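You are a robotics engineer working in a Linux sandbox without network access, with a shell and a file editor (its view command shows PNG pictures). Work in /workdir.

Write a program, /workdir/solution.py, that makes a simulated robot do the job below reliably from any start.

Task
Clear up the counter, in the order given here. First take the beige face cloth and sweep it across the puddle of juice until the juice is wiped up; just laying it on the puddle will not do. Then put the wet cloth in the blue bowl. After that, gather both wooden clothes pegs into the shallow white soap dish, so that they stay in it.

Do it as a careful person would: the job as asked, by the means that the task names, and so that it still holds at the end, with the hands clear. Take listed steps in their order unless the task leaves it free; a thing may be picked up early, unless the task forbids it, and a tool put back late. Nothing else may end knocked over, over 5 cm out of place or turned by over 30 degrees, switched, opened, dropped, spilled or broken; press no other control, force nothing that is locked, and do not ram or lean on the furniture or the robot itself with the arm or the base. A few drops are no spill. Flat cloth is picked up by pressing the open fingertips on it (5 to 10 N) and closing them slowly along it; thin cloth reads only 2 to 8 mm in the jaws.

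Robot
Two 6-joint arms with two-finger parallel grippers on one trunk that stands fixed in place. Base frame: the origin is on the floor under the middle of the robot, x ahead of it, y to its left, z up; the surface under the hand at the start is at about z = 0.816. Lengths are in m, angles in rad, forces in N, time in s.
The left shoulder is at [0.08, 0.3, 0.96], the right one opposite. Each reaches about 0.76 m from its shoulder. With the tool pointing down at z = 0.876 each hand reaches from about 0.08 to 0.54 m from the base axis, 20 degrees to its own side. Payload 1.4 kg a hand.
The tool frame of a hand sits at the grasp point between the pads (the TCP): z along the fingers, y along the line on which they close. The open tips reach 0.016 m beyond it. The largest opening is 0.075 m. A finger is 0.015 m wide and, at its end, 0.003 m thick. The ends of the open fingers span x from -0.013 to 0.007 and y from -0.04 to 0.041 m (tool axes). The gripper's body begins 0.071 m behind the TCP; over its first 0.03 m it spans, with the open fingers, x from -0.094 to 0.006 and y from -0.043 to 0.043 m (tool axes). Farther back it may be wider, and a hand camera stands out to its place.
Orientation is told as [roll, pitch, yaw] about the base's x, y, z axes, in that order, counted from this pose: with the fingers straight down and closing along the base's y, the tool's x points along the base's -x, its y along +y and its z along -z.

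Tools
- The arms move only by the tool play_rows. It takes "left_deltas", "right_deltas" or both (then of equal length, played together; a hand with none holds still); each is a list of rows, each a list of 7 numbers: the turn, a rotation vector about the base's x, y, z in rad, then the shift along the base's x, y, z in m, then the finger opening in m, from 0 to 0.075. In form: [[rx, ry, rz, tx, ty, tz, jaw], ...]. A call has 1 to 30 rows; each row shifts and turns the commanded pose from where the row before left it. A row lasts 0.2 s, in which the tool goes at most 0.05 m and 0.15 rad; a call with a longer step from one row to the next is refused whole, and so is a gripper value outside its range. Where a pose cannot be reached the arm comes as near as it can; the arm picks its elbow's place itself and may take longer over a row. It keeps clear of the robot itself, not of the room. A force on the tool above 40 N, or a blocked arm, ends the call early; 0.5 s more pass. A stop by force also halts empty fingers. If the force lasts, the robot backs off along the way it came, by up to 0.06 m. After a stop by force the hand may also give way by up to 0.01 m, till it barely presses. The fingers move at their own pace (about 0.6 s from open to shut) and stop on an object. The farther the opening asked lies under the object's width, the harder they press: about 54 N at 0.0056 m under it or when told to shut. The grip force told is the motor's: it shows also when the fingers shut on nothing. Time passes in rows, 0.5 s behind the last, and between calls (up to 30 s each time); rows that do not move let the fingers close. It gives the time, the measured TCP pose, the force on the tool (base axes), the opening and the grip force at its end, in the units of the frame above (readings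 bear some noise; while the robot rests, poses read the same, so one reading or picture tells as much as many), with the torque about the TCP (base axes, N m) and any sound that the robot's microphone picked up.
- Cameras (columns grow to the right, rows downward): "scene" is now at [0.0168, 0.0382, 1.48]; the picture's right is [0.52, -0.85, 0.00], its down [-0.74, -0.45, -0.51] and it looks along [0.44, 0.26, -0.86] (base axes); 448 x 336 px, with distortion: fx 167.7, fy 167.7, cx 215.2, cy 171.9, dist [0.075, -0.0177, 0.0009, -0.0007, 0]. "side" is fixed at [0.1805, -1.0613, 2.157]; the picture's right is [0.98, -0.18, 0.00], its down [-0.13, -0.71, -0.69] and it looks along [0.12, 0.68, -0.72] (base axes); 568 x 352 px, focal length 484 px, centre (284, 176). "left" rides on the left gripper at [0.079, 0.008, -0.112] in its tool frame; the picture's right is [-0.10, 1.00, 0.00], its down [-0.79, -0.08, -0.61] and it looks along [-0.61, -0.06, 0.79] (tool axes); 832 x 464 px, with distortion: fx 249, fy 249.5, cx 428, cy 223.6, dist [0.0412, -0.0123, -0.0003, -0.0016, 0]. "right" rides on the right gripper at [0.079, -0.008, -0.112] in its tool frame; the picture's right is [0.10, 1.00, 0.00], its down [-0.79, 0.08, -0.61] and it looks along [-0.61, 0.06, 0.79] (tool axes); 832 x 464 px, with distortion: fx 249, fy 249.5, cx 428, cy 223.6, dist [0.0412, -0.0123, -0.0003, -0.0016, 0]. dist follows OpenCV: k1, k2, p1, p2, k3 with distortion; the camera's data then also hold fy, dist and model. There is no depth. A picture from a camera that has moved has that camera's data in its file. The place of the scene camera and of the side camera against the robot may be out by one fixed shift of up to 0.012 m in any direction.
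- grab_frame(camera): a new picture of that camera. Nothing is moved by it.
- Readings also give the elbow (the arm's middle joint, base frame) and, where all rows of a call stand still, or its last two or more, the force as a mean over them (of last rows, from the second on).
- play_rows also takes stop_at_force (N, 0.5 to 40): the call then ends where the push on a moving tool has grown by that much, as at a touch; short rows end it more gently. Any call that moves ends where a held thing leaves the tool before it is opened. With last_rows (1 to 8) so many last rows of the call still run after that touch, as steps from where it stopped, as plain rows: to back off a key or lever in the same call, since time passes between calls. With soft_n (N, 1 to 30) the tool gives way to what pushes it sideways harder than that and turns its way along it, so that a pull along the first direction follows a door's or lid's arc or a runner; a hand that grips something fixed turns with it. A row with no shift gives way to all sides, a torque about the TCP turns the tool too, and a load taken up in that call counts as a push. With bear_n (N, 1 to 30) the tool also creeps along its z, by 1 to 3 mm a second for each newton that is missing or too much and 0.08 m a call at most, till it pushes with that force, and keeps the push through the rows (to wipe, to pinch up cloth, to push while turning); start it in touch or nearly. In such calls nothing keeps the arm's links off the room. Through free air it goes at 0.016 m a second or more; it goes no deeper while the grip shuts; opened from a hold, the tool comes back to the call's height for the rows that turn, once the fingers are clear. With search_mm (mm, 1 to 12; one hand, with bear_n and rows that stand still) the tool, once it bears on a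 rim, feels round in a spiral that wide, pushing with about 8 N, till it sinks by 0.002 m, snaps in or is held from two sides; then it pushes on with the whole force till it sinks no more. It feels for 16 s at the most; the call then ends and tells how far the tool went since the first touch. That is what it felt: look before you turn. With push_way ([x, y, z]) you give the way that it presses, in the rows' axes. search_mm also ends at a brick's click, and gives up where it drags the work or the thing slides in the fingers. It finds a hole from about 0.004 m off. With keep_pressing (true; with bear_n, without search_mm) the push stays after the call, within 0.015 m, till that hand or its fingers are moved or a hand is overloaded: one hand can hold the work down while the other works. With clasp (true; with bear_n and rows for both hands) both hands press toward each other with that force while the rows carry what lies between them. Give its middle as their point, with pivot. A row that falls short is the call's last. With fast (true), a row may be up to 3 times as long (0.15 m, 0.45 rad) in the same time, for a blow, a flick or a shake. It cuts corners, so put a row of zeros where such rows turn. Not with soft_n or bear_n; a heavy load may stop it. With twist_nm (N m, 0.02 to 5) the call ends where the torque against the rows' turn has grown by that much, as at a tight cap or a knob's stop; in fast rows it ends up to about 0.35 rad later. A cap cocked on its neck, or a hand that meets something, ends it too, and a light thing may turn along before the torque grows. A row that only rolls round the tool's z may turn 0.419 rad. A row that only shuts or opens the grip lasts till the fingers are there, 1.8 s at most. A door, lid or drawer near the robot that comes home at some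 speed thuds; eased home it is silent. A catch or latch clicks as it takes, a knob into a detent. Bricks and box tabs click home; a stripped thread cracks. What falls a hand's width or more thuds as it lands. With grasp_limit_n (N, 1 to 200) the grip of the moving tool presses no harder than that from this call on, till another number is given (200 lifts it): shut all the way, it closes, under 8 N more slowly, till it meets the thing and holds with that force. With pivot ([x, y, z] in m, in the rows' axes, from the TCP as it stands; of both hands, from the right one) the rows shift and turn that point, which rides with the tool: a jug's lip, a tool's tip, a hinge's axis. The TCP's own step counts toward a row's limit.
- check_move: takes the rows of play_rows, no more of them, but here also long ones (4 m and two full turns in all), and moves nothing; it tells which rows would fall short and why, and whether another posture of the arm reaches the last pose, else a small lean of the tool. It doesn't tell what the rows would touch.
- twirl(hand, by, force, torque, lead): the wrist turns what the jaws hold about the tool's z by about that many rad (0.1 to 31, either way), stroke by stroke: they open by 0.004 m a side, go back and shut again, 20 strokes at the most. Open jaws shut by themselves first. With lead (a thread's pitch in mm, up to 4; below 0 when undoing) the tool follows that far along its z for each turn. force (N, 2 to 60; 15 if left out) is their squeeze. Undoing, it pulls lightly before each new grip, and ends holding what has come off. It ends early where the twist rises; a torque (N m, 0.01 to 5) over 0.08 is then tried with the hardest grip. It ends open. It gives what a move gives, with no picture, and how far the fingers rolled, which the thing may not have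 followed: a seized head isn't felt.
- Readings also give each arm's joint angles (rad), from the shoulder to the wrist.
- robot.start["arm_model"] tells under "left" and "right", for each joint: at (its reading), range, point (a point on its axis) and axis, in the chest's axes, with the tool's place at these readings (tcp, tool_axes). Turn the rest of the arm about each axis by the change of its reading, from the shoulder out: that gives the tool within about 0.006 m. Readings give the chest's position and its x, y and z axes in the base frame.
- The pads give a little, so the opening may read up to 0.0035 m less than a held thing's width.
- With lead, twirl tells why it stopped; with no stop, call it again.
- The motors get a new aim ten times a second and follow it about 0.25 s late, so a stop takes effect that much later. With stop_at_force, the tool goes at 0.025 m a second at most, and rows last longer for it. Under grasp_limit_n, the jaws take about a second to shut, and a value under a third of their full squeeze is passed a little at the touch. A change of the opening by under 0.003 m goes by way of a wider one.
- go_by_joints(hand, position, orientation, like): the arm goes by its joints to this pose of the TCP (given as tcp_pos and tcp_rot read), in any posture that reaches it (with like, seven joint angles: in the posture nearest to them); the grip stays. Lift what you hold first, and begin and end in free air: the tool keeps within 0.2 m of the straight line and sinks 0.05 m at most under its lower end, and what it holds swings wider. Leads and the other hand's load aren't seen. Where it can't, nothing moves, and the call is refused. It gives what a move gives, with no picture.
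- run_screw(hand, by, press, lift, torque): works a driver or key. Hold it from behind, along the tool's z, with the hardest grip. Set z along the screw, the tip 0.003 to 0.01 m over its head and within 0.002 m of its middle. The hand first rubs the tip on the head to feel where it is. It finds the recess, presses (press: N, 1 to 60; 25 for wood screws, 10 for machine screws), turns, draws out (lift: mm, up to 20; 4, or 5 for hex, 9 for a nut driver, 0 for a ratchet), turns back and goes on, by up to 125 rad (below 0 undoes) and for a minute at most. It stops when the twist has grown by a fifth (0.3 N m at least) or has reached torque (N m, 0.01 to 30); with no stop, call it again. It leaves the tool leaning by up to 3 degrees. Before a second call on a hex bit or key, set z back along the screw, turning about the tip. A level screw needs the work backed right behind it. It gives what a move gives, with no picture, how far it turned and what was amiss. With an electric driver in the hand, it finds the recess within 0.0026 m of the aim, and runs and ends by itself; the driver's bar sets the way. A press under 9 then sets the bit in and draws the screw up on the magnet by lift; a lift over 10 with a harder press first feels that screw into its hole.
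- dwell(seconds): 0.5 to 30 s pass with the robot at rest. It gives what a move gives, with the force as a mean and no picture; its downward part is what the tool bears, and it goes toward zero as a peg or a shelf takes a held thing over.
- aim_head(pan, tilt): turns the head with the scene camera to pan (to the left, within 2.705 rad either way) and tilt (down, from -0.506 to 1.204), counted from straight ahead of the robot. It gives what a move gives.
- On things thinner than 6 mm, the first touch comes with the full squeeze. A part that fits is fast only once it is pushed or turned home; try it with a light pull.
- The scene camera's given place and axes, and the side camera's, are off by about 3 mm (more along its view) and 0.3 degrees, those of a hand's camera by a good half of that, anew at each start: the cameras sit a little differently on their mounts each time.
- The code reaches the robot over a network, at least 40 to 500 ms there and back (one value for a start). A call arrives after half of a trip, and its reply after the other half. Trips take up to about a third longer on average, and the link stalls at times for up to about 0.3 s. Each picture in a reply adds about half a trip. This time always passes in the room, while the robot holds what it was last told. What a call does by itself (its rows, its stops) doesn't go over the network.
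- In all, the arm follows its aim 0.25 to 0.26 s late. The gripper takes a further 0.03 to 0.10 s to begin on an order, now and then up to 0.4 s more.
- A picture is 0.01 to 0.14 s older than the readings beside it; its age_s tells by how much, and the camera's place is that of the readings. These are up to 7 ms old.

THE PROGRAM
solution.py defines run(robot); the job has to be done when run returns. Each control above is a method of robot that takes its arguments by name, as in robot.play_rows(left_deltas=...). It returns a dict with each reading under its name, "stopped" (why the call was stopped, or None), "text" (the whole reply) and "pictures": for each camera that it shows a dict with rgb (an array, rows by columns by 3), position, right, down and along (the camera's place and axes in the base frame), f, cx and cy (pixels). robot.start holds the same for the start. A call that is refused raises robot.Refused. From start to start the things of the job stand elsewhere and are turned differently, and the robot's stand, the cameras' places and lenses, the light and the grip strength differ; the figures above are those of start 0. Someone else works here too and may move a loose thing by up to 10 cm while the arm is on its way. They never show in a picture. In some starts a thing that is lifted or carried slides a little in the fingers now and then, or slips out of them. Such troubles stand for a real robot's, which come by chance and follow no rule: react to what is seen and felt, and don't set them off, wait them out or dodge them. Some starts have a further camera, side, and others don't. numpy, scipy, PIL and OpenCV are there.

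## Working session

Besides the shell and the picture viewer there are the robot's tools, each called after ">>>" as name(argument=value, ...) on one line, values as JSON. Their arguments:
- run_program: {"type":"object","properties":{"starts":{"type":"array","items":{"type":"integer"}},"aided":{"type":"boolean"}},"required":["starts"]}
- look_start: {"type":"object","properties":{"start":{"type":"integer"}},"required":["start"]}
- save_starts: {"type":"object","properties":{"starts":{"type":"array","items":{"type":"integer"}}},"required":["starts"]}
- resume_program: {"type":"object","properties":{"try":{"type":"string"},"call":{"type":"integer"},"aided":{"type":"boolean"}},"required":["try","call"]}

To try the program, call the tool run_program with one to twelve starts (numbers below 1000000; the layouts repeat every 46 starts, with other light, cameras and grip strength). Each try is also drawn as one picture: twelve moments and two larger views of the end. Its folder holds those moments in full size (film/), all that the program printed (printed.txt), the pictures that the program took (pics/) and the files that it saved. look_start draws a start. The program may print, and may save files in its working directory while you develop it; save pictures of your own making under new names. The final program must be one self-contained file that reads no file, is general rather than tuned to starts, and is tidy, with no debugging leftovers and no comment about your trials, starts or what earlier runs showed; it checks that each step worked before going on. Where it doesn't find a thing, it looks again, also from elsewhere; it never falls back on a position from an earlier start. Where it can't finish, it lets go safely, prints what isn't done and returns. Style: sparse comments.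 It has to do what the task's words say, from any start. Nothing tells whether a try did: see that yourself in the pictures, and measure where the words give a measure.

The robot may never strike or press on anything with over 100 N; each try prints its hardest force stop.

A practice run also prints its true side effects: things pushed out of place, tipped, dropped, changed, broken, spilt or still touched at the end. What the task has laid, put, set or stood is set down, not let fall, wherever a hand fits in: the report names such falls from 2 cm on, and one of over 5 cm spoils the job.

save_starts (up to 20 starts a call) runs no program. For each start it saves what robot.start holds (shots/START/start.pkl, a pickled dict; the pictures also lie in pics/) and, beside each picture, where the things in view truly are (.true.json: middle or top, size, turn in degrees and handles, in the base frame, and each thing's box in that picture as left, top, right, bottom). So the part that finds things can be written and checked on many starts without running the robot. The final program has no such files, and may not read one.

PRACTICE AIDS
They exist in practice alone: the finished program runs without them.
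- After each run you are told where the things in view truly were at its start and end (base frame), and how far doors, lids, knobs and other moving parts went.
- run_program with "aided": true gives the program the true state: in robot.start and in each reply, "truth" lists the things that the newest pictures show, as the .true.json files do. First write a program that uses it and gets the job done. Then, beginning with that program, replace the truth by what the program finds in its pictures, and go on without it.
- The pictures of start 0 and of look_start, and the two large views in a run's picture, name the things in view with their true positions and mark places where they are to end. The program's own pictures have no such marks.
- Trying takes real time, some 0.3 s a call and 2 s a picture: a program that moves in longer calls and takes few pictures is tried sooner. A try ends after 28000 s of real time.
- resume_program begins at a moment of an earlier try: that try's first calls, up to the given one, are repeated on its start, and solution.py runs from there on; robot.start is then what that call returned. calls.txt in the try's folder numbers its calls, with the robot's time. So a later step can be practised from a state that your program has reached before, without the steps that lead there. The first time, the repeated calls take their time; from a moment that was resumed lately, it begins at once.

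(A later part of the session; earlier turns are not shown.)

```bash
cd /workdir; mkdir -p dev; cat > dev/summ.py <<'E'
import pickle,json,glob,os,numpy as np
for s in sorted(int(x) for x in os.listdir('shots')):
    d=pickle.load(open(f'shots/{s}/start.pkl','rb'))
    th={}
    for f in glob.glob(f'shots/{s}/pics/*.true.json'):
        for t in json.load(open(f))['things']:
            th[(t['name'],tuple(t['centre']))]=t
    print('==',s,list(d['pictures']),'L',d['left_tcp_pos'],'R',d['right_tcp_pos'],'head',d['head pan, tilt'], 'chest',d['chest position'])
    for k,t in sorted(th.items()):
        print('   ',k[0],k[1],t.get('size',''),t.get('yaw',''),t.get('foot_top_z',t.get('top_z','')), t.get('corners','') if 'cloth' in k[0] else '')
E
python3 dev/summ.py | head -220
```

```text
== 0 ['scene', 'right', 'left', 'side'] L [0.3941, 0.2977, 0.8922] R [0.3975, -0.2998, 0.8844] head [0.546, 1.037] chest [-0.0, 0.0001, 0.96]
    clothes peg (0.361, 0.126, 0.821) [0.072, 0.012, 0.01] 22.0 [0.816, 0.826] 
    clothes peg (0.385, 0.293, 0.821) [0.072, 0.012, 0.01] -11.0 [0.816, 0.826] 
    face cloth (0.715, 0.378, 0.82)   0.832 [[0.833, 0.282, 0.819], [0.817, 0.49, 0.819], [0.598, 0.477, 0.819], [0.615, 0.262, 0.819]]
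    nail brush (0.68, 0.18, 0.833) [0.095, 0.036, 0.034] -5.0 [0.816, 0.85] 
    small plastic bowl (0.515, 0.008, 0.852) [0.17, 0.166, 0.071] 176.0 [0.816, 0.887] 
    soap dish (0.381, 0.492, 0.828) [0.125, 0.09, 0.024] -101.0 [0.816, 0.84] 
    sponge (0.68, 0.07, 0.832)   0.848 
    top towel drawer (0.543, 0.294, 0.657)    
== 1 ['scene', 'right', 'left', 'side'] L [0.3977, 0.2981, 0.8852] R [0.3942, -0.2988, 0.8845] head [0.394, 1.031] chest [0.0003, -0.0001, 0.9599]
    clothes peg (0.388, 0.013, 0.821) [0.072, 0.012, 0.01] 23.0 [0.816, 0.826] 
    clothes peg (0.388, 0.258, 0.821) [0.072, 0.012, 0.01] -134.0 [0.816, 0.826] 
    face cloth (0.715, 0.278, 0.82)   0.832 [[0.833, 0.182, 0.819], [0.817, 0.39, 0.819], [0.598, 0.377, 0.819], [0.615, 0.162, 0.819]]
    left cupboard door (0.359, -0.291, 0.443)    
    nail brush (0.68, 0.08, 0.833) [0.095, 0.036, 0.034] -5.0 [0.816, 0.85] 
    small plastic bowl (0.52, 0.0, 0.852) [0.17, 0.166, 0.071] -90.0 [0.816, 0.887] 
    soap dish (0.496, 0.372, 0.828) [0.125, 0.09, 0.024] -92.0 [0.816, 0.84] 
    sponge (0.68, -0.03, 0.832)   0.848 
    top towel drawer (0.543, 0.194, 0.657)    
== 2 ['scene', 'right', 'left', 'side'] L [0.3988, 0.2987, 0.8856] R [0.399, -0.2988, 0.8841] head [0.302, 0.862] chest [-0.0, -0.0001, 0.9602]
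    clothes peg (0.42, 0.184, 0.821) [0.072, 0.012, 0.01] 62.0 [0.816, 0.826] 
    clothes peg (0.449, 0.296, 0.821) [0.072, 0.012, 0.01] -44.0 [0.816, 0.826] 
    face cloth (0.765, 0.328, 0.82)   0.832 [[0.883, 0.232, 0.819], [0.867, 0.44, 0.819], [0.648, 0.427, 0.819], [0.665, 0.212, 0.819]]
    left cupboard door (0.409, -0.241, 0.443)    
    nail brush (0.73, 0.13, 0.833) [0.095, 0.036, 0.034] -5.0 [0.816, 0.85] 
    small plastic bowl (0.504, -0.018, 0.852) [0.17, 0.166, 0.071] -83.0 [0.816, 0.887] 
    soap dish (0.551, 0.418, 0.828) [0.125, 0.09, 0.024] -33.0 [0.816, 0.84] 
    sponge (0.73, 0.02, 0.832)   0.848 
    top towel drawer (0.593, 0.244, 0.657)    
== 3 ['scene', 'right', 'left', 'side'] L [0.3967, 0.2991, 0.8862] R [0.3979, -0.2983, 0.8845] head [0.297, 0.78] chest [0.0001, -0.0001, 0.9601]
    clothes peg (0.411, 0.193, 0.821) [0.072, 0.012, 0.01] -115.0 [0.816, 0.826] 
    clothes peg (0.43, -0.006, 0.821) [0.072, 0.012, 0.01] 116.0 [0.816, 0.826] 
    face cloth (0.765, 0.278, 0.82)   0.832 [[0.883, 0.182, 0.819], [0.867, 0.39, 0.819], [0.648, 0.377, 0.819], [0.665, 0.162, 0.819]]
    left cupboard door (0.409, -0.291, 0.443)    
    nail brush (0.73, 0.08, 0.833) [0.095, 0.036, 0.034] -5.0 [0.816, 0.85] 
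    small plastic bowl (0.564, -0.082, 0.852) [0.17, 0.166, 0.071] -84.0 [0.816, 0.887] 
    soap dish (0.481, 0.396, 0.828) [0.125, 0.09, 0.024] 115.0 [0.816, 0.84] 
    sponge (0.73, -0.03, 0.832)   0.848 
    top towel drawer (0.593, 0.194, 0.657)    
== 4 ['scene', 'right', 'left', 'side'] L [0.3979, 0.3009, 0.8845] R [0.3978, -0.2989, 0.8842] head [0.302, 1.058] chest [0.0002, -0.0, 0.96]
    clothes peg (0.39, -0.021, 0.821) [0.072, 0.012, 0.01] -55.0 [0.816, 0.826] 
    clothes peg (0.42, 0.303, 0.821) [0.072, 0.012, 0.01] 99.0 [0.816, 0.826] 
    face cloth (0.715, 0.278, 0.82)   0.832 [[0.833, 0.182, 0.819], [0.817, 0.39, 0.819], [0.598, 0.377, 0.819], [0.615, 0.162, 0.819]]
    left cupboard door (0.359, -0.291, 0.443)    
    nail brush (0.68, 0.08, 0.833) [0.095, 0.036, 0.034] -5.0 [0.816, 0.85] 
    small plastic bowl (0.519, 0.01, 0.852) [0.17, 0.166, 0.071] 179.0 [0.816, 0.887] 
    soap dish (0.524, 0.421, 0.828) [0.125, 0.09, 0.024] 178.0 [0.816, 0.84] 
    sponge (0.68, -0.03, 0.832)   0.848 
    top towel drawer (0.543, 0.194, 0.657)    
== 5 ['scene', 'right', 'left', 'side'] L [0.3962, 0.3, 0.886] R [0.3985, -0.2975, 0.8845] head [0.124, 0.812] chest [0.0001, -0.0003, 0.9601]
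    clothes peg (0.406, 0.226, 0.821) [0.072, 0.012, 0.01] 31.0 [0.816, 0.826] 
    clothes peg (0.424, 0.131, 0.821) [0.072, 0.012, 0.01] 5.0 [0.816, 0.826] 
    face cloth (0.715, 0.278, 0.82)   0.832 [[0.833, 0.182, 0.819], [0.817, 0.39, 0.819], [0.598, 0.377, 0.819], [0.615, 0.162, 0.819]]
    left cupboard door (0.359, -0.291, 0.443)    
    nail brush (0.68, 0.08, 0.833) [0.095, 0.036, 0.034] -5.0 [0.816, 0.85] 
    small plastic bowl (0.425, -0.043, 0.852) [0.17, 0.166, 0.071] 91.0 [0.816, 0.887] 
    soap dish (0.469, 0.325, 0.828) [0.125, 0.09, 0.024] 9.0 [0.816, 0.84] 
    sponge (0.68, -0.03, 0.832)   0.848 
    top towel drawer (0.543, 0.194, 0.657)    
== 6 ['scene', 'right', 'left', 'side'] L [0.3943, 0.3008, 0.8925] R [0.3962, -0.3029, 0.8841] head [0.063, 1.042] chest [0.0, -0.0, 0.96]
    clothes peg (0.4, 0.211, 0.821) [0.072, 0.012, 0.01] 88.0 [0.816, 0.826] 
    clothes peg (0.466, 0.155, 0.821) [0.072, 0.012, 0.01] 87.0 [0.816, 0.826] 
    face cloth (0.765, 0.278, 0.82)   0.832 [[0.883, 0.182, 0.819], [0.867, 0.39, 0.819], [0.648, 0.377, 0.819], [0.665, 0.162, 0.819]]
    left cupboard door (0.409, -0.291, 0.443)    
    nail brush (0.73, 0.08, 0.833) [0.095, 0.036, 0.034] -5.0 [0.816, 0.85] 
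    small plastic bowl (0.508, -0.031, 0.852) [0.17, 0.166, 0.071] 85.0 [0.816, 0.887] 
    soap dish (0.515, 0.372, 0.828) [0.125, 0.09, 0.024] -68.0 [0.816, 0.84] 
    sponge (0.73, -0.03, 0.832)   0.848 
    top towel drawer (0.593, 0.194, 0.657)    
== 7 ['scene', 'right', 'left', 'side'] L [0.3969, 0.3005, 0.8838] R [0.3965, -0.2989, 0.8842] head [0.216, 0.815] chest [0.0, -0.0002, 0.96]
    clothes peg (0.457, 0.227, 0.821) [0.072, 0.012, 0.01] 88.0 [0.816, 0.826] 
    clothes peg (0.548, 0.16, 0.821) [0.072, 0.012, 0.01] -18.0 [0.816, 0.826] 
    face cloth (0.765, 0.328, 0.82)   0.832 [[0.883, 0.232, 0.819], [0.867, 0.44, 0.819], [0.648, 0.427, 0.819], [0.665, 0.212, 0.819]]
    left cupboard door (0.409, -0.241, 0.443)    
    nail brush (0.73, 0.13, 0.833) [0.095, 0.036, 0.034] -5.0 [0.816, 0.85] 
    small plastic bowl (0.519, -0.015, 0.852) [0.17, 0.166, 0.071] -67.0 [0.816, 0.887] 
    soap dish (0.563, 0.373, 0.828) [0.125, 0.09, 0.024] -152.0 [0.816, 0.84] 
    sponge (0.73, 0.02, 0.832)   0.848 
    top towel drawer (0.593, 0.244, 0.657)    
== 8 ['scene', 'right', 'left', 'side'] L [0.398, 0.2997, 0.8855] R [0.3993, -0.2999, 0.8848] head [0.511, 0.963] chest [-0.0, -0.0001, 0.9599]
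    clothes peg (0.405, 0.092, 0.821) [0.072, 0.012, 0.01] -152.0 [0.816, 0.826] 
    clothes peg (0.425, 0.256, 0.821) [0.072, 0.012, 0.01] 104.0 [0.816, 0.826] 
    face cloth (0.765, 0.328, 0.82)   0.832 [[0.883, 0.232, 0.819], [0.867, 0.44, 0.819], [0.648, 0.427, 0.819], [0.665, 0.212, 0.819]]
    left cupboard door (0.409, -0.241, 0.443)    
    nail brush (0.73, 0.13, 0.833) [0.095, 0.036, 0.034] -5.0 [0.816, 0.85] 
    small plastic bowl (0.495, -0.056, 0.852) [0.17, 0.166, 0.071] 1.0 [0.816, 0.887] 
    soap dish (0.459, 0.39, 0.828) [0.125, 0.09, 0.024] -82.0 [0.816, 0.84] 
    sponge (0.73, 0.02, 0.832)   0.848 
    top towel drawer (0.593, 0.244, 0.657)    
== 9 ['scene', 'right', 'left', 'side'] L [0.3958, 0.3017, 0.8933] R [0.3964, -0.3013, 0.8843] head [0.295, 0.855] chest [-0.0003, 0.0001, 0.96]
    clothes peg (0.397, 0.269, 0.821) [0.072, 0.012, 0.01] 55.0 [0.816, 0.826] 
    clothes peg (0.478, 0.369, 0.821) [0.072, 0.012, 0.01] 9.0 [0.816, 0.826] 
    face cloth (0.715, 0.378, 0.82)   0.832 [[0.833, 0.282, 0.819], [0.817, 0.49, 0.819], [0.598, 0.477, 0.819], [0.615, 0.262, 0.819]]
    nail brush (0.68, 0.18, 0.833) [0.095, 0.036, 0.034] -5.0 [0.816, 0.85] 
    small plastic bowl (0.468, -0.014, 0.852) [0.17, 0.166, 0.071] 165.0 [0.816, 0.887] 
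    soap dish (0.5, 0.486, 0.828) [0.125, 0.09, 0.024] -94.0 [0.816, 0.84] 
    sponge (0.68, 0.07, 0.832)   0.848 
    top towel drawer (0.543, 0.294, 0.657)    
== 10 ['scene', 'right', 'left', 'side'] L [0.3974, 0.2999, 0.8852] R [0.398, -0.3011, 0.8843] head [0.202, 0.913] chest [0.0, 0.0, 0.9602]
    clothes peg (0.409, 0.218, 0.821) [0.072, 0.012, 0.01] 40.0 [0.816, 0.826] 
    clothes peg (0.446, 0.127, 0.821) [0.072, 0.012, 0.01] -89.0 [0.816, 0.826] 
    face cloth (0.765, 0.328, 0.82)   0.832 [[0.883, 0.232, 0.819], [0.867, 0.44, 0.819], [0.648, 0.427, 0.819], [0.665, 0.212, 0.819]]
    left cupboard door (0.409, -0.241, 0.443)    
    nail brush (0.73, 0.13, 0.833) [0.095, 0.036, 0.034] -5.0 [0.816, 0.85] 
    small plastic bowl (0.526, -0.022, 0.852) [0.17, 0.166, 0.071] -3.0 [0.816, 0.887] 
    soap dish (0.49, 0.403, 0.828) [0.125, 0.09, 0.024] 154.0 [0.816, 0.84] 
    sponge (0.73, 0.02, 0.832)   0.848 
    top towel drawer (0.593, 0.244, 0.657)    
== 11 ['scene', 'right', 'left', 'side'] L [0.3981, 0.3004, 0.8852] R [0.3979, -0.3011, 0.8846] head [0.517, 0.962] chest [-0.0001, -0.0001, 0.9601]
    clothes peg (0.427, 0.313, 0.821) [0.072, 0.012, 0.01] 56.0 [0.816, 0.826] 
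    clothes peg (0.511, 0.212, 0.821) [0.072, 0.012, 0.01] -176.0 [0.816, 0.826] 
    face cloth (0.765, 0.378, 0.82)   0.832 [[0.883, 0.282, 0.819], [0.867, 0.49, 0.819], [0.648, 0.477, 0.819], [0.665, 0.262, 0.819]]
    nail brush (0.73, 0.18, 0.833) [0.095, 0.036, 0.034] -5.0 [0.816, 0.85] 
    small plastic bowl (0.507, 0.03, 0.852) [0.17, 0.166, 0.071] 97.0 [0.816, 0.887] 
    soap dish (0.528, 0.505, 0.828) [0.125, 0.09, 0.024] -96.0 [0.816, 0.84] 
    sponge (0.73, 0.07, 0.832)   0.848 
    top towel drawer (0.593, 0.294, 0.657)    
== 12 ['scene', 'right', 'left', 'side'] L [0.3962, 0.2999, 0.8865] R [0.3974, -0.3003, 0.8844] head [0.412, 1.03] chest [0.0, 0.0002, 0.9599]
    clothes peg (0.379, 0.379, 0.821) [0.072, 0.012, 0.01] 21.0 [0.816, 0.826] 
    clothes peg (0.452, 0.168, 0.821) [0.072, 0.012, 0.01] -53.0 [0.816, 0.826] 
    face cloth (0.715, 0.378, 0.82)   0.832 [[0.833, 0.282, 0.819], [0.817, 0.49, 0.819], [0.598, 0.477, 0.819], [0.615, 0.262, 0.819]]
    nail brush (0.68, 0.18, 0.833) [0.095, 0.036, 0.034] -5.0 [0.816, 0.85] 
    small plastic bowl (0.452, 0.013, 0.852) [0.17, 0.166, 0.071] -71.0 [0.816, 0.887] 
    soap dish (0.455, 0.513, 0.828) [0.125, 0.09, 0.024] 73.0 [0.816, 0.84] 
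    sponge (0.68, 0.07, 0.832)   0.848 
    top towel drawer (0.543, 0.294, 0.657)    
== 13 ['scene', 'right', 'left', 'side'] L [0.3996, 0.2987, 0.8856] R [0.398, -0.2985, 0.8846] head [0.255, 0.962] chest [-0.0, -0.0001, 0.96]
    clothes peg (0.411, 0.208, 0.821) [0.072, 0.012, 0.01] -54.0 [0.816, 0.826] 
    clothes peg (0.425, 0.325, 0.821) [0.072, 0.012, 0.01] -139.0 [0.816, 0.826] 
    face cloth (0.765, 0.328, 0.82)   0.832 [[0.883, 0.232, 0.819], [0.867, 0.44, 0.819], [0.648, 0.427, 0.819], [0.665, 0.212, 0.819]]
    left cupboard door (0.409, -0.241, 0.443)    
    nail brush (0.73, 0.13, 0.833) [0.095, 0.036, 0.034] -5.0 [0.816, 0.85] 
    small plastic bowl (0.541, -0.021, 0.852) [0.17, 0.166, 0.071] 18.0 [0.816, 0.887] 
    soap dish (0.426, 0.435, 0.828) [0.125, 0.09, 0.024] 88.0 [0.816, 0.84] 
    sponge (0.73, 0.02, 0.832)   0.848 
    top towel drawer (0.593, 0.244, 0.657)    
== 14 ['scene', 'right', 'left', 'side'] L [0.3979, 0.2994, 0.8844] R [0.3965, -0.3007, 0.8841] head [-0.091, 0.918] chest [-0.0, 0.0, 0.96]
    clothes peg (0.42, 0.105, 0.821) [0.072, 0.012, 0.01] 87.0 [0.816, 0.826] 
    clothes peg (0.429, 0.173, 0.821) [0.072, 0.012, 0.01] -164.0 [0.816, 0.826] 
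    face cloth (0.765, 0.278, 0.82)   0.832 [[0.883, 0.182, 0.819], [0.867, 0.39, 0.819], [0.648, 0.377, 0.819], [0.665, 0.162, 0.819]]
    left cupboard door (0.409, -0.291, 0.443)    
    nail brush (0.73, 0.08, 0.833) [0.095, 0.036, 0.034] -5.0 [0.816, 0.85] 
    small plastic bowl (0.51, -0.093, 0.852) [0.17, 0.166, 0.071] -45.0 [0.816, 0.887] 
    soap dish (0.446, 0.352, 0.828) [0.125, 0.09, 0.024] 3.0 [0.816, 0.84] 
    sponge (0.73, -0.03, 0.832)   0.848 
    top towel drawer (0.593, 0.194, 0.657)    
== 15 ['scene', 'right', 'left', 'side'] L [0.3983, 0.3008, 0.8844] R [0.3975, -0.3004, 0.8845] head [0.108, 1.026] chest [-0.0001, -0.0, 0.9602]
    clothes peg (0.34, 0.139, 0.821) [0.072, 0.012, 0.01] -76.0 [0.816, 0.826] 
    clothes peg (0.396, 0.281, 0.821) [0.072, 0.012, 0.01] -171.0 [0.816, 0.826] 
    face cloth (0.715, 0.278, 0.82)   0.832 [[0.833, 0.182, 0.819], [0.817, 0.39, 0.819], [0.598, 0.377, 0.819], [0.615, 0.162, 0.819]]
    left cupboard door (0.359, -0.291, 0.443)    
    nail brush (0.68, 0.08, 0.833) [0.095, 0.036, 0.034] -5.0 [0.816, 0.85] 
    small plastic bowl (0.475, -0.107, 0.852) [0.17, 0.166, 0.071] -40.0 [0.816, 0.887] 
    soap dish (0.427, 0.414, 0.828) [0.125, 0.09, 0.024] 34.0 [0.816, 0.84] 
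    sponge (0.68, -0.03, 0.832)   0.848 
    top towel drawer (0.543, 0.194, 0.657)    
== 16 ['scene', 'right', 'left', 'side'] L [0.3975, 0.3019, 0.8858] R [0.3964, -0.3028, 0.8842] head [0.075, 0.977] chest [0.0001, -0.0001, 0.9599]
    clothes peg (0.39, 0.35, 0.821) [0.072, 0.012, 0.01] -99.0 [0.816, 0.826] 
    clothes peg (0.533, 0.136, 0.821) [0.072, 0.012, 0.01] -19.0 [0.816, 0.826] 
    face cloth (0.765, 0.328, 0.82)   0.832 [[0.883, 0.232, 0.819], [0.867, 0.44, 0.819], [0.648, 0.427, 0.819], [0.665, 0.212, 0.819]]
    left cupboard door (0.409, -0.241, 0.443)    
    nail brush (0.73, 0.13, 0.833) [0.095, 0.036, 0.034] -5.0 [0.816, 0.85] 
    small plastic bowl (0.512, -0.037, 0.852) [0.17, 0.166, 0.071] 57.0 [0.816, 0.887] 
    soap dish (0.502, 0.44, 0.828) [0.125, 0.09, 0.024] -96.0 [0.816, 0.84] 
    sponge (0.73, 0.02, 0.832)   0.848 
    top towel drawer (0.593, 0.244, 0.657)    
== 17 ['scene', 'right', 'left', 'side'] L [0.399, 0.3029, 0.885] R [0.397, -0.3029, 0.8843] head [0.52, 0.785] chest [-0.0, -0.0001, 0.96]
    clothes peg (0.401, 0.364, 0.821) [0.072, 0.012, 0.01] 109.0 [0.816, 0.826] 
    clothes peg (0.43, 0.173, 0.821) [0.072, 0.012, 0.01] 158.0 [0.816, 0.826] 
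    face cloth (0.765, 0.378, 0.82)   0.832 [[0.883, 0.282, 0.819], [0.867, 0.49, 0.819], [0.648, 0.477, 0.819], [0.665, 0.262, 0.819]]
    nail brush (0.73, 0.18, 0.833) [0.095, 0.036, 0.034] -5.0 [0.816, 0.85] 
    small plastic bowl (0.527, 0.054, 0.852) [0.17, 0.166, 0.071] -180.0 [0.816, 0.887] 
    soap dish (0.512, 0.425, 0.828) [0.125, 0.09, 0.024] -147.0 [0.816, 0.84] 
    sponge (0.73, 0.07, 0.832)   0.848 
    top towel drawer (0.593, 0.294, 0.657)    
== 18 ['scene', 'right', 'left', 'side'] L [0.3974, 0.2996, 0.8852] R [0.3979, -0.2984, 0.8844] head [0.017, 0.824] chest [-0.0, -0.0002, 0.9599]
    clothes peg (0.407, 0.19, 0.821) [0.072, 0.012, 0.01] -145.0 [0.816, 0.826] 
    clothes peg (0.412, 0.354, 0.821) [0.072, 0.012, 0.01] 100.0 [0.816, 0.826] 
    face cloth (0.765, 0.328, 0.82)   0.832 [[0.883, 0.232, 0.819], [0.867, 0.44, 0.819], [0.648, 0.427, 0.819], [0.665, 0.212, 0.819]]
    left cupboard door (0.409, -0.241, 0.443)    
    nail brush (0.73, 0.13, 0.833) [0.095, 0.036, 0.034] -5.0 [0.816, 0.85] 
    small plastic bowl (0.485, -0.069, 0.852) [0.17, 0.166, 0.071] -33.0 [0.816, 0.887] 
    soap dish (0.538, 0.377, 0.828) [0.125, 0.09, 0.024] 117.0 [0.816, 0.84] 
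    sponge (0.73, 0.02, 0.832)   0.848 
    top towel drawer (0.593, 0.244, 0.657)    
== 19 ['scene', 'right', 'left', 'side'] L [0.399, 0.303, 0.8856] R [0.3974, -0.3025, 0.8844] head [0.398, 1.026] chest [-0.0001, 0.0, 0.9599]
    clothes peg (0.395, 0.268, 0.821) [0.072, 0.012, 0.01] -114.0 [0.816, 0.826] 
    clothes peg (0.464, 0.225, 0.821) [0.072, 0.012, 0.01] -122.0 [0.816, 0.826] 
    face cloth (0.765, 0.328, 0.82)   0.832 [[0.883, 0.232, 0.819], [0.867, 0.44, 0.819], [0.648, 0.427, 0.819], [0.665, 0.212, 0.819]]
    left cupboard door (0.409, -0.241, 0.443)    
    nail brush (0.73, 0.13, 0.833) [0.095, 0.036, 0.034] -5.0 [0.816, 0.85] 
    small plastic bowl (0.532, 0.007, 0.852) [0.17, 0.166, 0.071] 112.0 [0.816, 0.887] 
    soap dish (0.52, 0.388, 0.828) [0.125, 0.09, 0.024] 160.0 [0.816, 0.84] 
    sponge (0.73, 0.02, 0.832)   0.848 
    top towel drawer (0.593, 0.244, 0.657)    
== 20 ['scene', 'right', 'left', 'side'] L [0.3968, 0.3028, 0.8852] R [0.3972, -0.3027, 0.8845] head [0.363, 0.827] chest [-0.0001, -0.0001, 0.96]
    clothes peg (0.413, 0.145, 0.821) [0.072, 0.012, 0.01] 21.0 [0.816, 0.826] 
    clothes peg (0.421, 0.325, 0.821) [0.072, 0.012, 0.01] 36.0 [0.816, 0.826] 
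    face cloth (0.765, 0.328, 0.82)   0.832 [[0.883, 0.232, 0.819], [0.867, 0.44, 0.819], [0.648, 0.427, 0.819], [0.665, 0.212, 0.819]]
    left cupboard door (0.409, -0.241, 0.443)    
    nail brush (0.73, 0.13, 0.833) [0.095, 0.036, 0.034] -5.0 [0.816, 0.85] 
    small plastic bowl (0.549, 0.014, 0.852) [0.17, 0.166, 0.071] -99.0 [0.816, 0.887] 
    soap dish (0.428, 0.443, 0.828) [0.125, 0.09, 0.024] 107.0 [0.816, 0.84] 
    sponge (0.73, 0.02, 0.832)   0.848 
    top towel drawer (0.593, 0.244, 0.657)    
== 21 ['scene', 'right', 'left', 'side'] L [0.398, 0.2983, 0.8856] R [0.3967, -0.2997, 0.884] head [0.382, 0.935] chest [-0.0001, 0.0, 0.9599]
    clothes peg (0.395, 0.268, 0.821) [0.072, 0.012, 0.01] 103.0 [0.816, 0.826] 
    clothes peg (0.475, 0.19, 0.821) [0.072, 0.012, 0.01] 78.0 [0.816, 0.826] 
    face cloth (0.765, 0.328, 0.82)   0.832 [[0.883, 0.232, 0.819], [0.867, 0.44, 0.819], [0.648, 0.427, 0.819], [0.665, 0.212, 0.819]]
    left cupboard door (0.409, -0.241, 0.443)    
    nail brush (0.73, 0.13, 0.833) [0.095, 0.036, 0.034] -5.0 [0.816, 0.85] 
    small plastic bowl (0.52, 0.005, 0.852) [0.17, 0.166, 0.071] 146.0 [0.816, 0.887] 
    soap dish (0.467, 0.423, 0.828) [0.125, 0.09, 0.024] 73.0 [0.816, 0.84] 
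    sponge (0.73, 0.02, 0.832)   0.848 
    top towel drawer (0.593, 0.244, 0.657)    
== 22 ['scene', 'right', 'left', 'side'] L [0.3938, 0.3007, 0.8899] R [0.3963, -0.2974, 0.8842] head [0.293, 0.881] chest [0.0001, 0.0001, 0.9599]
    clothes peg (0.383, 0.081, 0.821) [0.072, 0.012, 0.01] 119.0 [0.816, 0.826] 
    clothes peg (0.402, 0.248, 0.821) [0.072, 0.012, 0.01] -18.0 [0.816, 0.826] 
    face cloth (0.715, 0.328, 0.82)   0.832 [[0.833, 0.232, 0.819], [0.817, 0.44, 0.819], [0.598, 0.427, 0.819], [0.615, 0.212, 0.819]]
    left cupboard door (0.359, -0.241, 0.443)    Traceback (most recent call last):
  File "/workdir/dev/summ.py", line 10, in <module>
    print('   ',k[0],k[1],t.get('size',''),t.get('yaw',''),t.get('foot_top_z',t.get('top_z','')), t.get('corners','') if 'cloth' in k[0] else '')
    ~~~~~^^^^^^^^^^^^^^^^^^^^^^^^^^^^^^^^^^^^^^^^^^^^^^^^^^^^^^^^^^^^^^^^^^^^^^^^^^^^^^^^^^^^^^^^^^^^^^^^^^^^^^^^^^^^^^^^^^^^^^^^^^^^^^^^^^^^^^^^
BrokenPipeError: [Errno 32] Broken pipe
```

```bash
cd /workdir; cat > dev/common.py <<'E'
import pickle,json,glob,os,numpy as np,cv2
def load(s):
    return pickle.load(open(f'/workdir/shots/{s}/start.pkl','rb'))
def truth(s):
    th={}
    for f in glob.glob(f'/workdir/shots/{s}/pics/*.true.json'):
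        for t in json.load(open(f))['things']:
            th[(t['name'],tuple(t['centre']))]=t
    out={}
    for k,t in sorted(th.items()):
        out.setdefault(k[0],[]).append(t)
    return out
def sheet(ims,cols,path):
    h=max(i.shape[0] for i in ims);w=max(i.shape[1] for i in ims)
    rows=(len(ims)+cols-1)//cols
    S=np.zeros((rows*h,cols*w,3),np.uint8)
    for k,i in enumerate(ims):
        S[k//cols*h:k//cols*h+i.shape[0],k%cols*w:k%cols*w+i.shape[1]]=i
    cv2.imwrite(path,S[...,::-1])
E
cat > dev/s2.py <<'E'
from common import *
for s in range(52):
    t=truth(s);d=load(s)
    c=np.array(t['face cloth'][0]['centre'])
    print(s,len(d['pictures']),'cloth',c[:2],'bowl',t['small plastic bowl'][0]['centre'][:2],'dish',t['soap dish'][0]['centre'][:2],int(t['soap dish'][0]['yaw']),'pegs',[(p['centre'][:2],int(p['yaw'])) for p in t['clothes peg']], t['face cloth'][0]['top_z'])
ims=[]
for s in range(1,13):
    im=load(s)['pictures']['left']['rgb'].copy()
    im=cv2.resize(im,None,fx=.75,fy=.75,interpolation=cv2.INTER_AREA)
    cv2.putText(im,str(s),(5,20),0,.7,(255,255,0),2)
    ims.append(im)
sheet(ims,3,'/workdir/dev/a.png')
ims=[]
for s in range(1,13):
    im=load(s)['pictures']['scene']['rgb'].copy()
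    cv2.putText(im,str(s),(5,20),0,.7,(255,255,0),2)
    ims.append(im)
sheet(ims,4,'/workdir/dev/b.png')
E
cd dev; python3 s2.py
```

```text
0 4 cloth [0.715 0.378] bowl [0.515, 0.008] dish [0.381, 0.492] -101 pegs [([0.361, 0.126], 22), ([0.385, 0.293], -11)] 0.832
1 4 cloth [0.715 0.278] bowl [0.52, 0.0] dish [0.496, 0.372] -92 pegs [([0.388, 0.013], 23), ([0.388, 0.258], -134)] 0.832
2 4 cloth [0.765 0.328] bowl [0.504, -0.018] dish [0.551, 0.418] -33 pegs [([0.42, 0.184], 62), ([0.449, 0.296], -44)] 0.832
3 4 cloth [0.765 0.278] bowl [0.564, -0.082] dish [0.481, 0.396] 115 pegs [([0.411, 0.193], -115), ([0.43, -0.006], 116)] 0.832
4 4 cloth [0.715 0.278] bowl [0.519, 0.01] dish [0.524, 0.421] 178 pegs [([0.39, -0.021], -55), ([0.42, 0.303], 99)] 0.832
5 4 cloth [0.715 0.278] bowl [0.425, -0.043] dish [0.469, 0.325] 9 pegs [([0.406, 0.226], 31), ([0.424, 0.131], 5)] 0.832
6 4 cloth [0.765 0.278] bowl [0.508, -0.031] dish [0.515, 0.372] -68 pegs [([0.4, 0.211], 88), ([0.466, 0.155], 87)] 0.832
7 4 cloth [0.765 0.328] bowl [0.519, -0.015] dish [0.563, 0.373] -152 pegs [([0.457, 0.227], 88), ([0.548, 0.16], -18)] 0.832
8 4 cloth [0.765 0.328] bowl [0.495, -0.056] dish [0.459, 0.39] -82 pegs [([0.405, 0.092], -152), ([0.425, 0.256], 104)] 0.832
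9 4 cloth [0.715 0.378] bowl [0.468, -0.014] dish [0.5, 0.486] -94 pegs [([0.397, 0.269], 55), ([0.478, 0.369], 9)] 0.832
10 4 cloth [0.765 0.328] bowl [0.526, -0.022] dish [0.49, 0.403] 154 pegs [([0.409, 0.218], 40), ([0.446, 0.127], -89)] 0.832
11 4 cloth [0.765 0.378] bowl [0.507, 0.03] dish [0.528, 0.505] -96 pegs [([0.427, 0.313], 56), ([0.511, 0.212], -176)] 0.832
12 4 cloth [0.715 0.378] bowl [0.452, 0.013] dish [0.455, 0.513] 73 pegs [([0.379, 0.379], 21), ([0.452, 0.168], -53)] 0.832
13 4 cloth [0.765 0.328] bowl [0.541, -0.021] dish [0.426, 0.435] 88 pegs [([0.411, 0.208], -54), ([0.425, 0.325], -139)] 0.832
14 4 cloth [0.765 0.278] bowl [0.51, -0.093] dish [0.446, 0.352] 3 pegs [([0.42, 0.105], 87), ([0.429, 0.173], -164)] 0.832
15 4 cloth [0.715 0.278] bowl [0.475, -0.107] dish [0.427, 0.414] 34 pegs [([0.34, 0.139], -76), ([0.396, 0.281], -171)] 0.832
16 4 cloth [0.765 0.328] bowl [0.512, -0.037] dish [0.502, 0.44] -96 pegs [([0.39, 0.35], -99), ([0.533, 0.136], -19)] 0.832
17 4 cloth [0.765 0.378] bowl [0.527, 0.054] dish [0.512, 0.425] -147 pegs [([0.401, 0.364], 109), ([0.43, 0.173], 158)] 0.832
18 4 cloth [0.765 0.328] bowl [0.485, -0.069] dish [0.538, 0.377] 117 pegs [([0.407, 0.19], -145), ([0.412, 0.354], 100)] 0.832
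19 4 cloth [0.765 0.328] bowl [0.532, 0.007] dish [0.52, 0.388] 160 pegs [([0.395, 0.268], -114), ([0.464, 0.225], -122)] 0.832
20 4 cloth [0.765 0.328] bowl [0.549, 0.014] dish [0.428, 0.443] 107 pegs [([0.413, 0.145], 21), ([0.421, 0.325], 36)] 0.832
21 4 cloth [0.765 0.328] bowl [0.52, 0.005] dish [0.467, 0.423] 73 pegs [([0.395, 0.268], 103), ([0.475, 0.19], 78)] 0.832
22 4 cloth [0.715 0.328] bowl [0.465, -0.069] dish [0.508, 0.412] 98 pegs [([0.383, 0.081], 119), ([0.402, 0.248], -18)] 0.832
23 4 cloth [0.765 0.328] bowl [0.517, -0.077] dish [0.482, 0.423] 11 pegs [([0.428, 0.192], 10), ([0.441, 0.269], 37)] 0.832
24 4 cloth [0.765 0.328] bowl [0.56, 0.033] dish [0.562, 0.418] 94 pegs [([0.397, 0.139], -82), ([0.468, 0.274], 102)] 0.832
25 4 cloth [0.715 0.328] bowl [0.44, 0.02] dish [0.495, 0.429] -19 pegs [([0.381, 0.201], -38), ([0.434, 0.305], 1)] 0.832
26 4 cloth [0.765 0.328] bowl [0.515, -0.022] dish [0.449, 0.439] -174 pegs [([0.468, 0.297], -75), ([0.47, 0.173], 109)] 0.832
27 4 cloth [0.765 0.328] bowl [0.508, 0.039] dish [0.505, 0.395] -86 pegs [([0.405, 0.219], 153), ([0.471, 0.26], 102)] 0.832
28 4 cloth [0.765 0.378] bowl [0.541, 0.011] dish [0.531, 0.468] -178 pegs [([0.428, 0.429], -121), ([0.453, 0.187], -94)] 0.832
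29 4 cloth [0.765 0.328] bowl [0.529, -0.053] dish [0.44, 0.408] -39 pegs [([0.397, 0.27], 87), ([0.446, 0.176], -94)] 0.832
30 4 cloth [0.765 0.378] bowl [0.484, 0.054] dish [0.449, 0.436] 87 pegs [([0.454, 0.314], -171), ([0.482, 0.199], 100)] 0.832
31 4 cloth [0.765 0.378] bowl [0.509, 0.035] dish [0.573, 0.427] 106 pegs [([0.387, 0.355], 95), ([0.498, 0.157], 162)] 0.832
32 4 cloth [0.765 0.278] bowl [0.532, -0.075] dish [0.449, 0.373] -143 pegs [([0.453, 0.145], -100), ([0.46, 0.244], 27)] 0.832
33 4 cloth [0.715 0.328] bowl [0.52, 0.05] dish [0.509, 0.39] 2 pegs [([0.364, 0.348], -61), ([0.4, 0.065], 70)] 0.832
34 4 cloth [0.765 0.328] bowl [0.487, -0.036] dish [0.553, 0.413] -94 pegs [([0.423, 0.283], 11), ([0.527, 0.322], -10)] 0.832
35 4 cloth [0.765 0.328] bowl [0.483, 0.013] dish [0.548, 0.46] 43 pegs [([0.419, 0.287], -107), ([0.462, 0.195], 69)] 0.832
36 4 cloth [0.765 0.328] bowl [0.543, 0.017] dish [0.475, 0.463] -31 pegs [([0.428, 0.322], -174), ([0.439, 0.195], 66)] 0.832
37 4 cloth [0.715 0.328] bowl [0.426, -0.054] dish [0.414, 0.438] -126 pegs [([0.385, 0.131], 166), ([0.389, 0.273], 107)] 0.832
38 4 cloth [0.715 0.278] bowl [0.488, -0.117] dish [0.473, 0.416] 88 pegs [([0.394, 0.277], 134), ([0.412, 0.07], 44)] 0.832
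39 4 cloth [0.765 0.278] bowl [0.553, -0.044] dish [0.493, 0.36] -38 pegs [([0.399, 0.049], 88), ([0.431, 0.184], -173)] 0.832
40 4 cloth [0.765 0.328] bowl [0.487, -0.019] dish [0.503, 0.45] 40 pegs [([0.439, 0.197], -3), ([0.449, 0.262], 156)] 0.832
41 4 cloth [0.765 0.328] bowl [0.502, 0.013] dish [0.425, 0.37] 84 pegs [([0.421, 0.201], -161), ([0.557, 0.327], 157)] 0.832
42 4 cloth [0.765 0.278] bowl [0.499, -0.098] dish [0.473, 0.38] -24 pegs [([0.453, 0.222], -77), ([0.46, 0.06], 31)] 0.832
43 4 cloth [0.715 0.328] bowl [0.484, 0.074] dish [0.455, 0.456] -92 pegs [([0.383, 0.22], -3), ([0.383, 0.29], -98)] 0.832
44 4 cloth [0.765 0.328] bowl [0.456, 0.024] dish [0.511, 0.445] 150 pegs [([0.442, 0.156], -49), ([0.462, 0.307], 96)] 0.832
45 4 cloth [0.765 0.378] bowl [0.523, 0.072] dish [0.434, 0.46] 152 pegs [([0.403, 0.241], 140), ([0.438, 0.312], 164)] 0.832
46 4 cloth [0.715 0.378] bowl [0.515, 0.008] dish [0.381, 0.492] -101 pegs [([0.361, 0.126], 22), ([0.385, 0.293], -11)] 0.832
47 4 cloth [0.715 0.278] bowl [0.52, 0.0] dish [0.496, 0.372] -92 pegs [([0.388, 0.013], 23), ([0.388, 0.258], -134)] 0.832
48 4 cloth [0.765 0.328] bowl [0.504, -0.018] dish [0.551, 0.418] -33 pegs [([0.42, 0.184], 62), ([0.449, 0.296], -44)] 0.832
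49 4 cloth [0.765 0.278] bowl [0.564, -0.082] dish [0.481, 0.396] 115 pegs [([0.411, 0.193], -115), ([0.43, -0.006], 116)] 0.832
50 4 cloth [0.715 0.278] bowl [0.519, 0.01] dish [0.524, 0.421] 178 pegs [([0.39, -0.021], -55), ([0.42, 0.303], 99)] 0.832
51 4 cloth [0.715 0.278] bowl [0.425, -0.043] dish [0.469, 0.325] 9 pegs [([0.406, 0.226], 31), ([0.424, 0.131], 5)] 0.832
```

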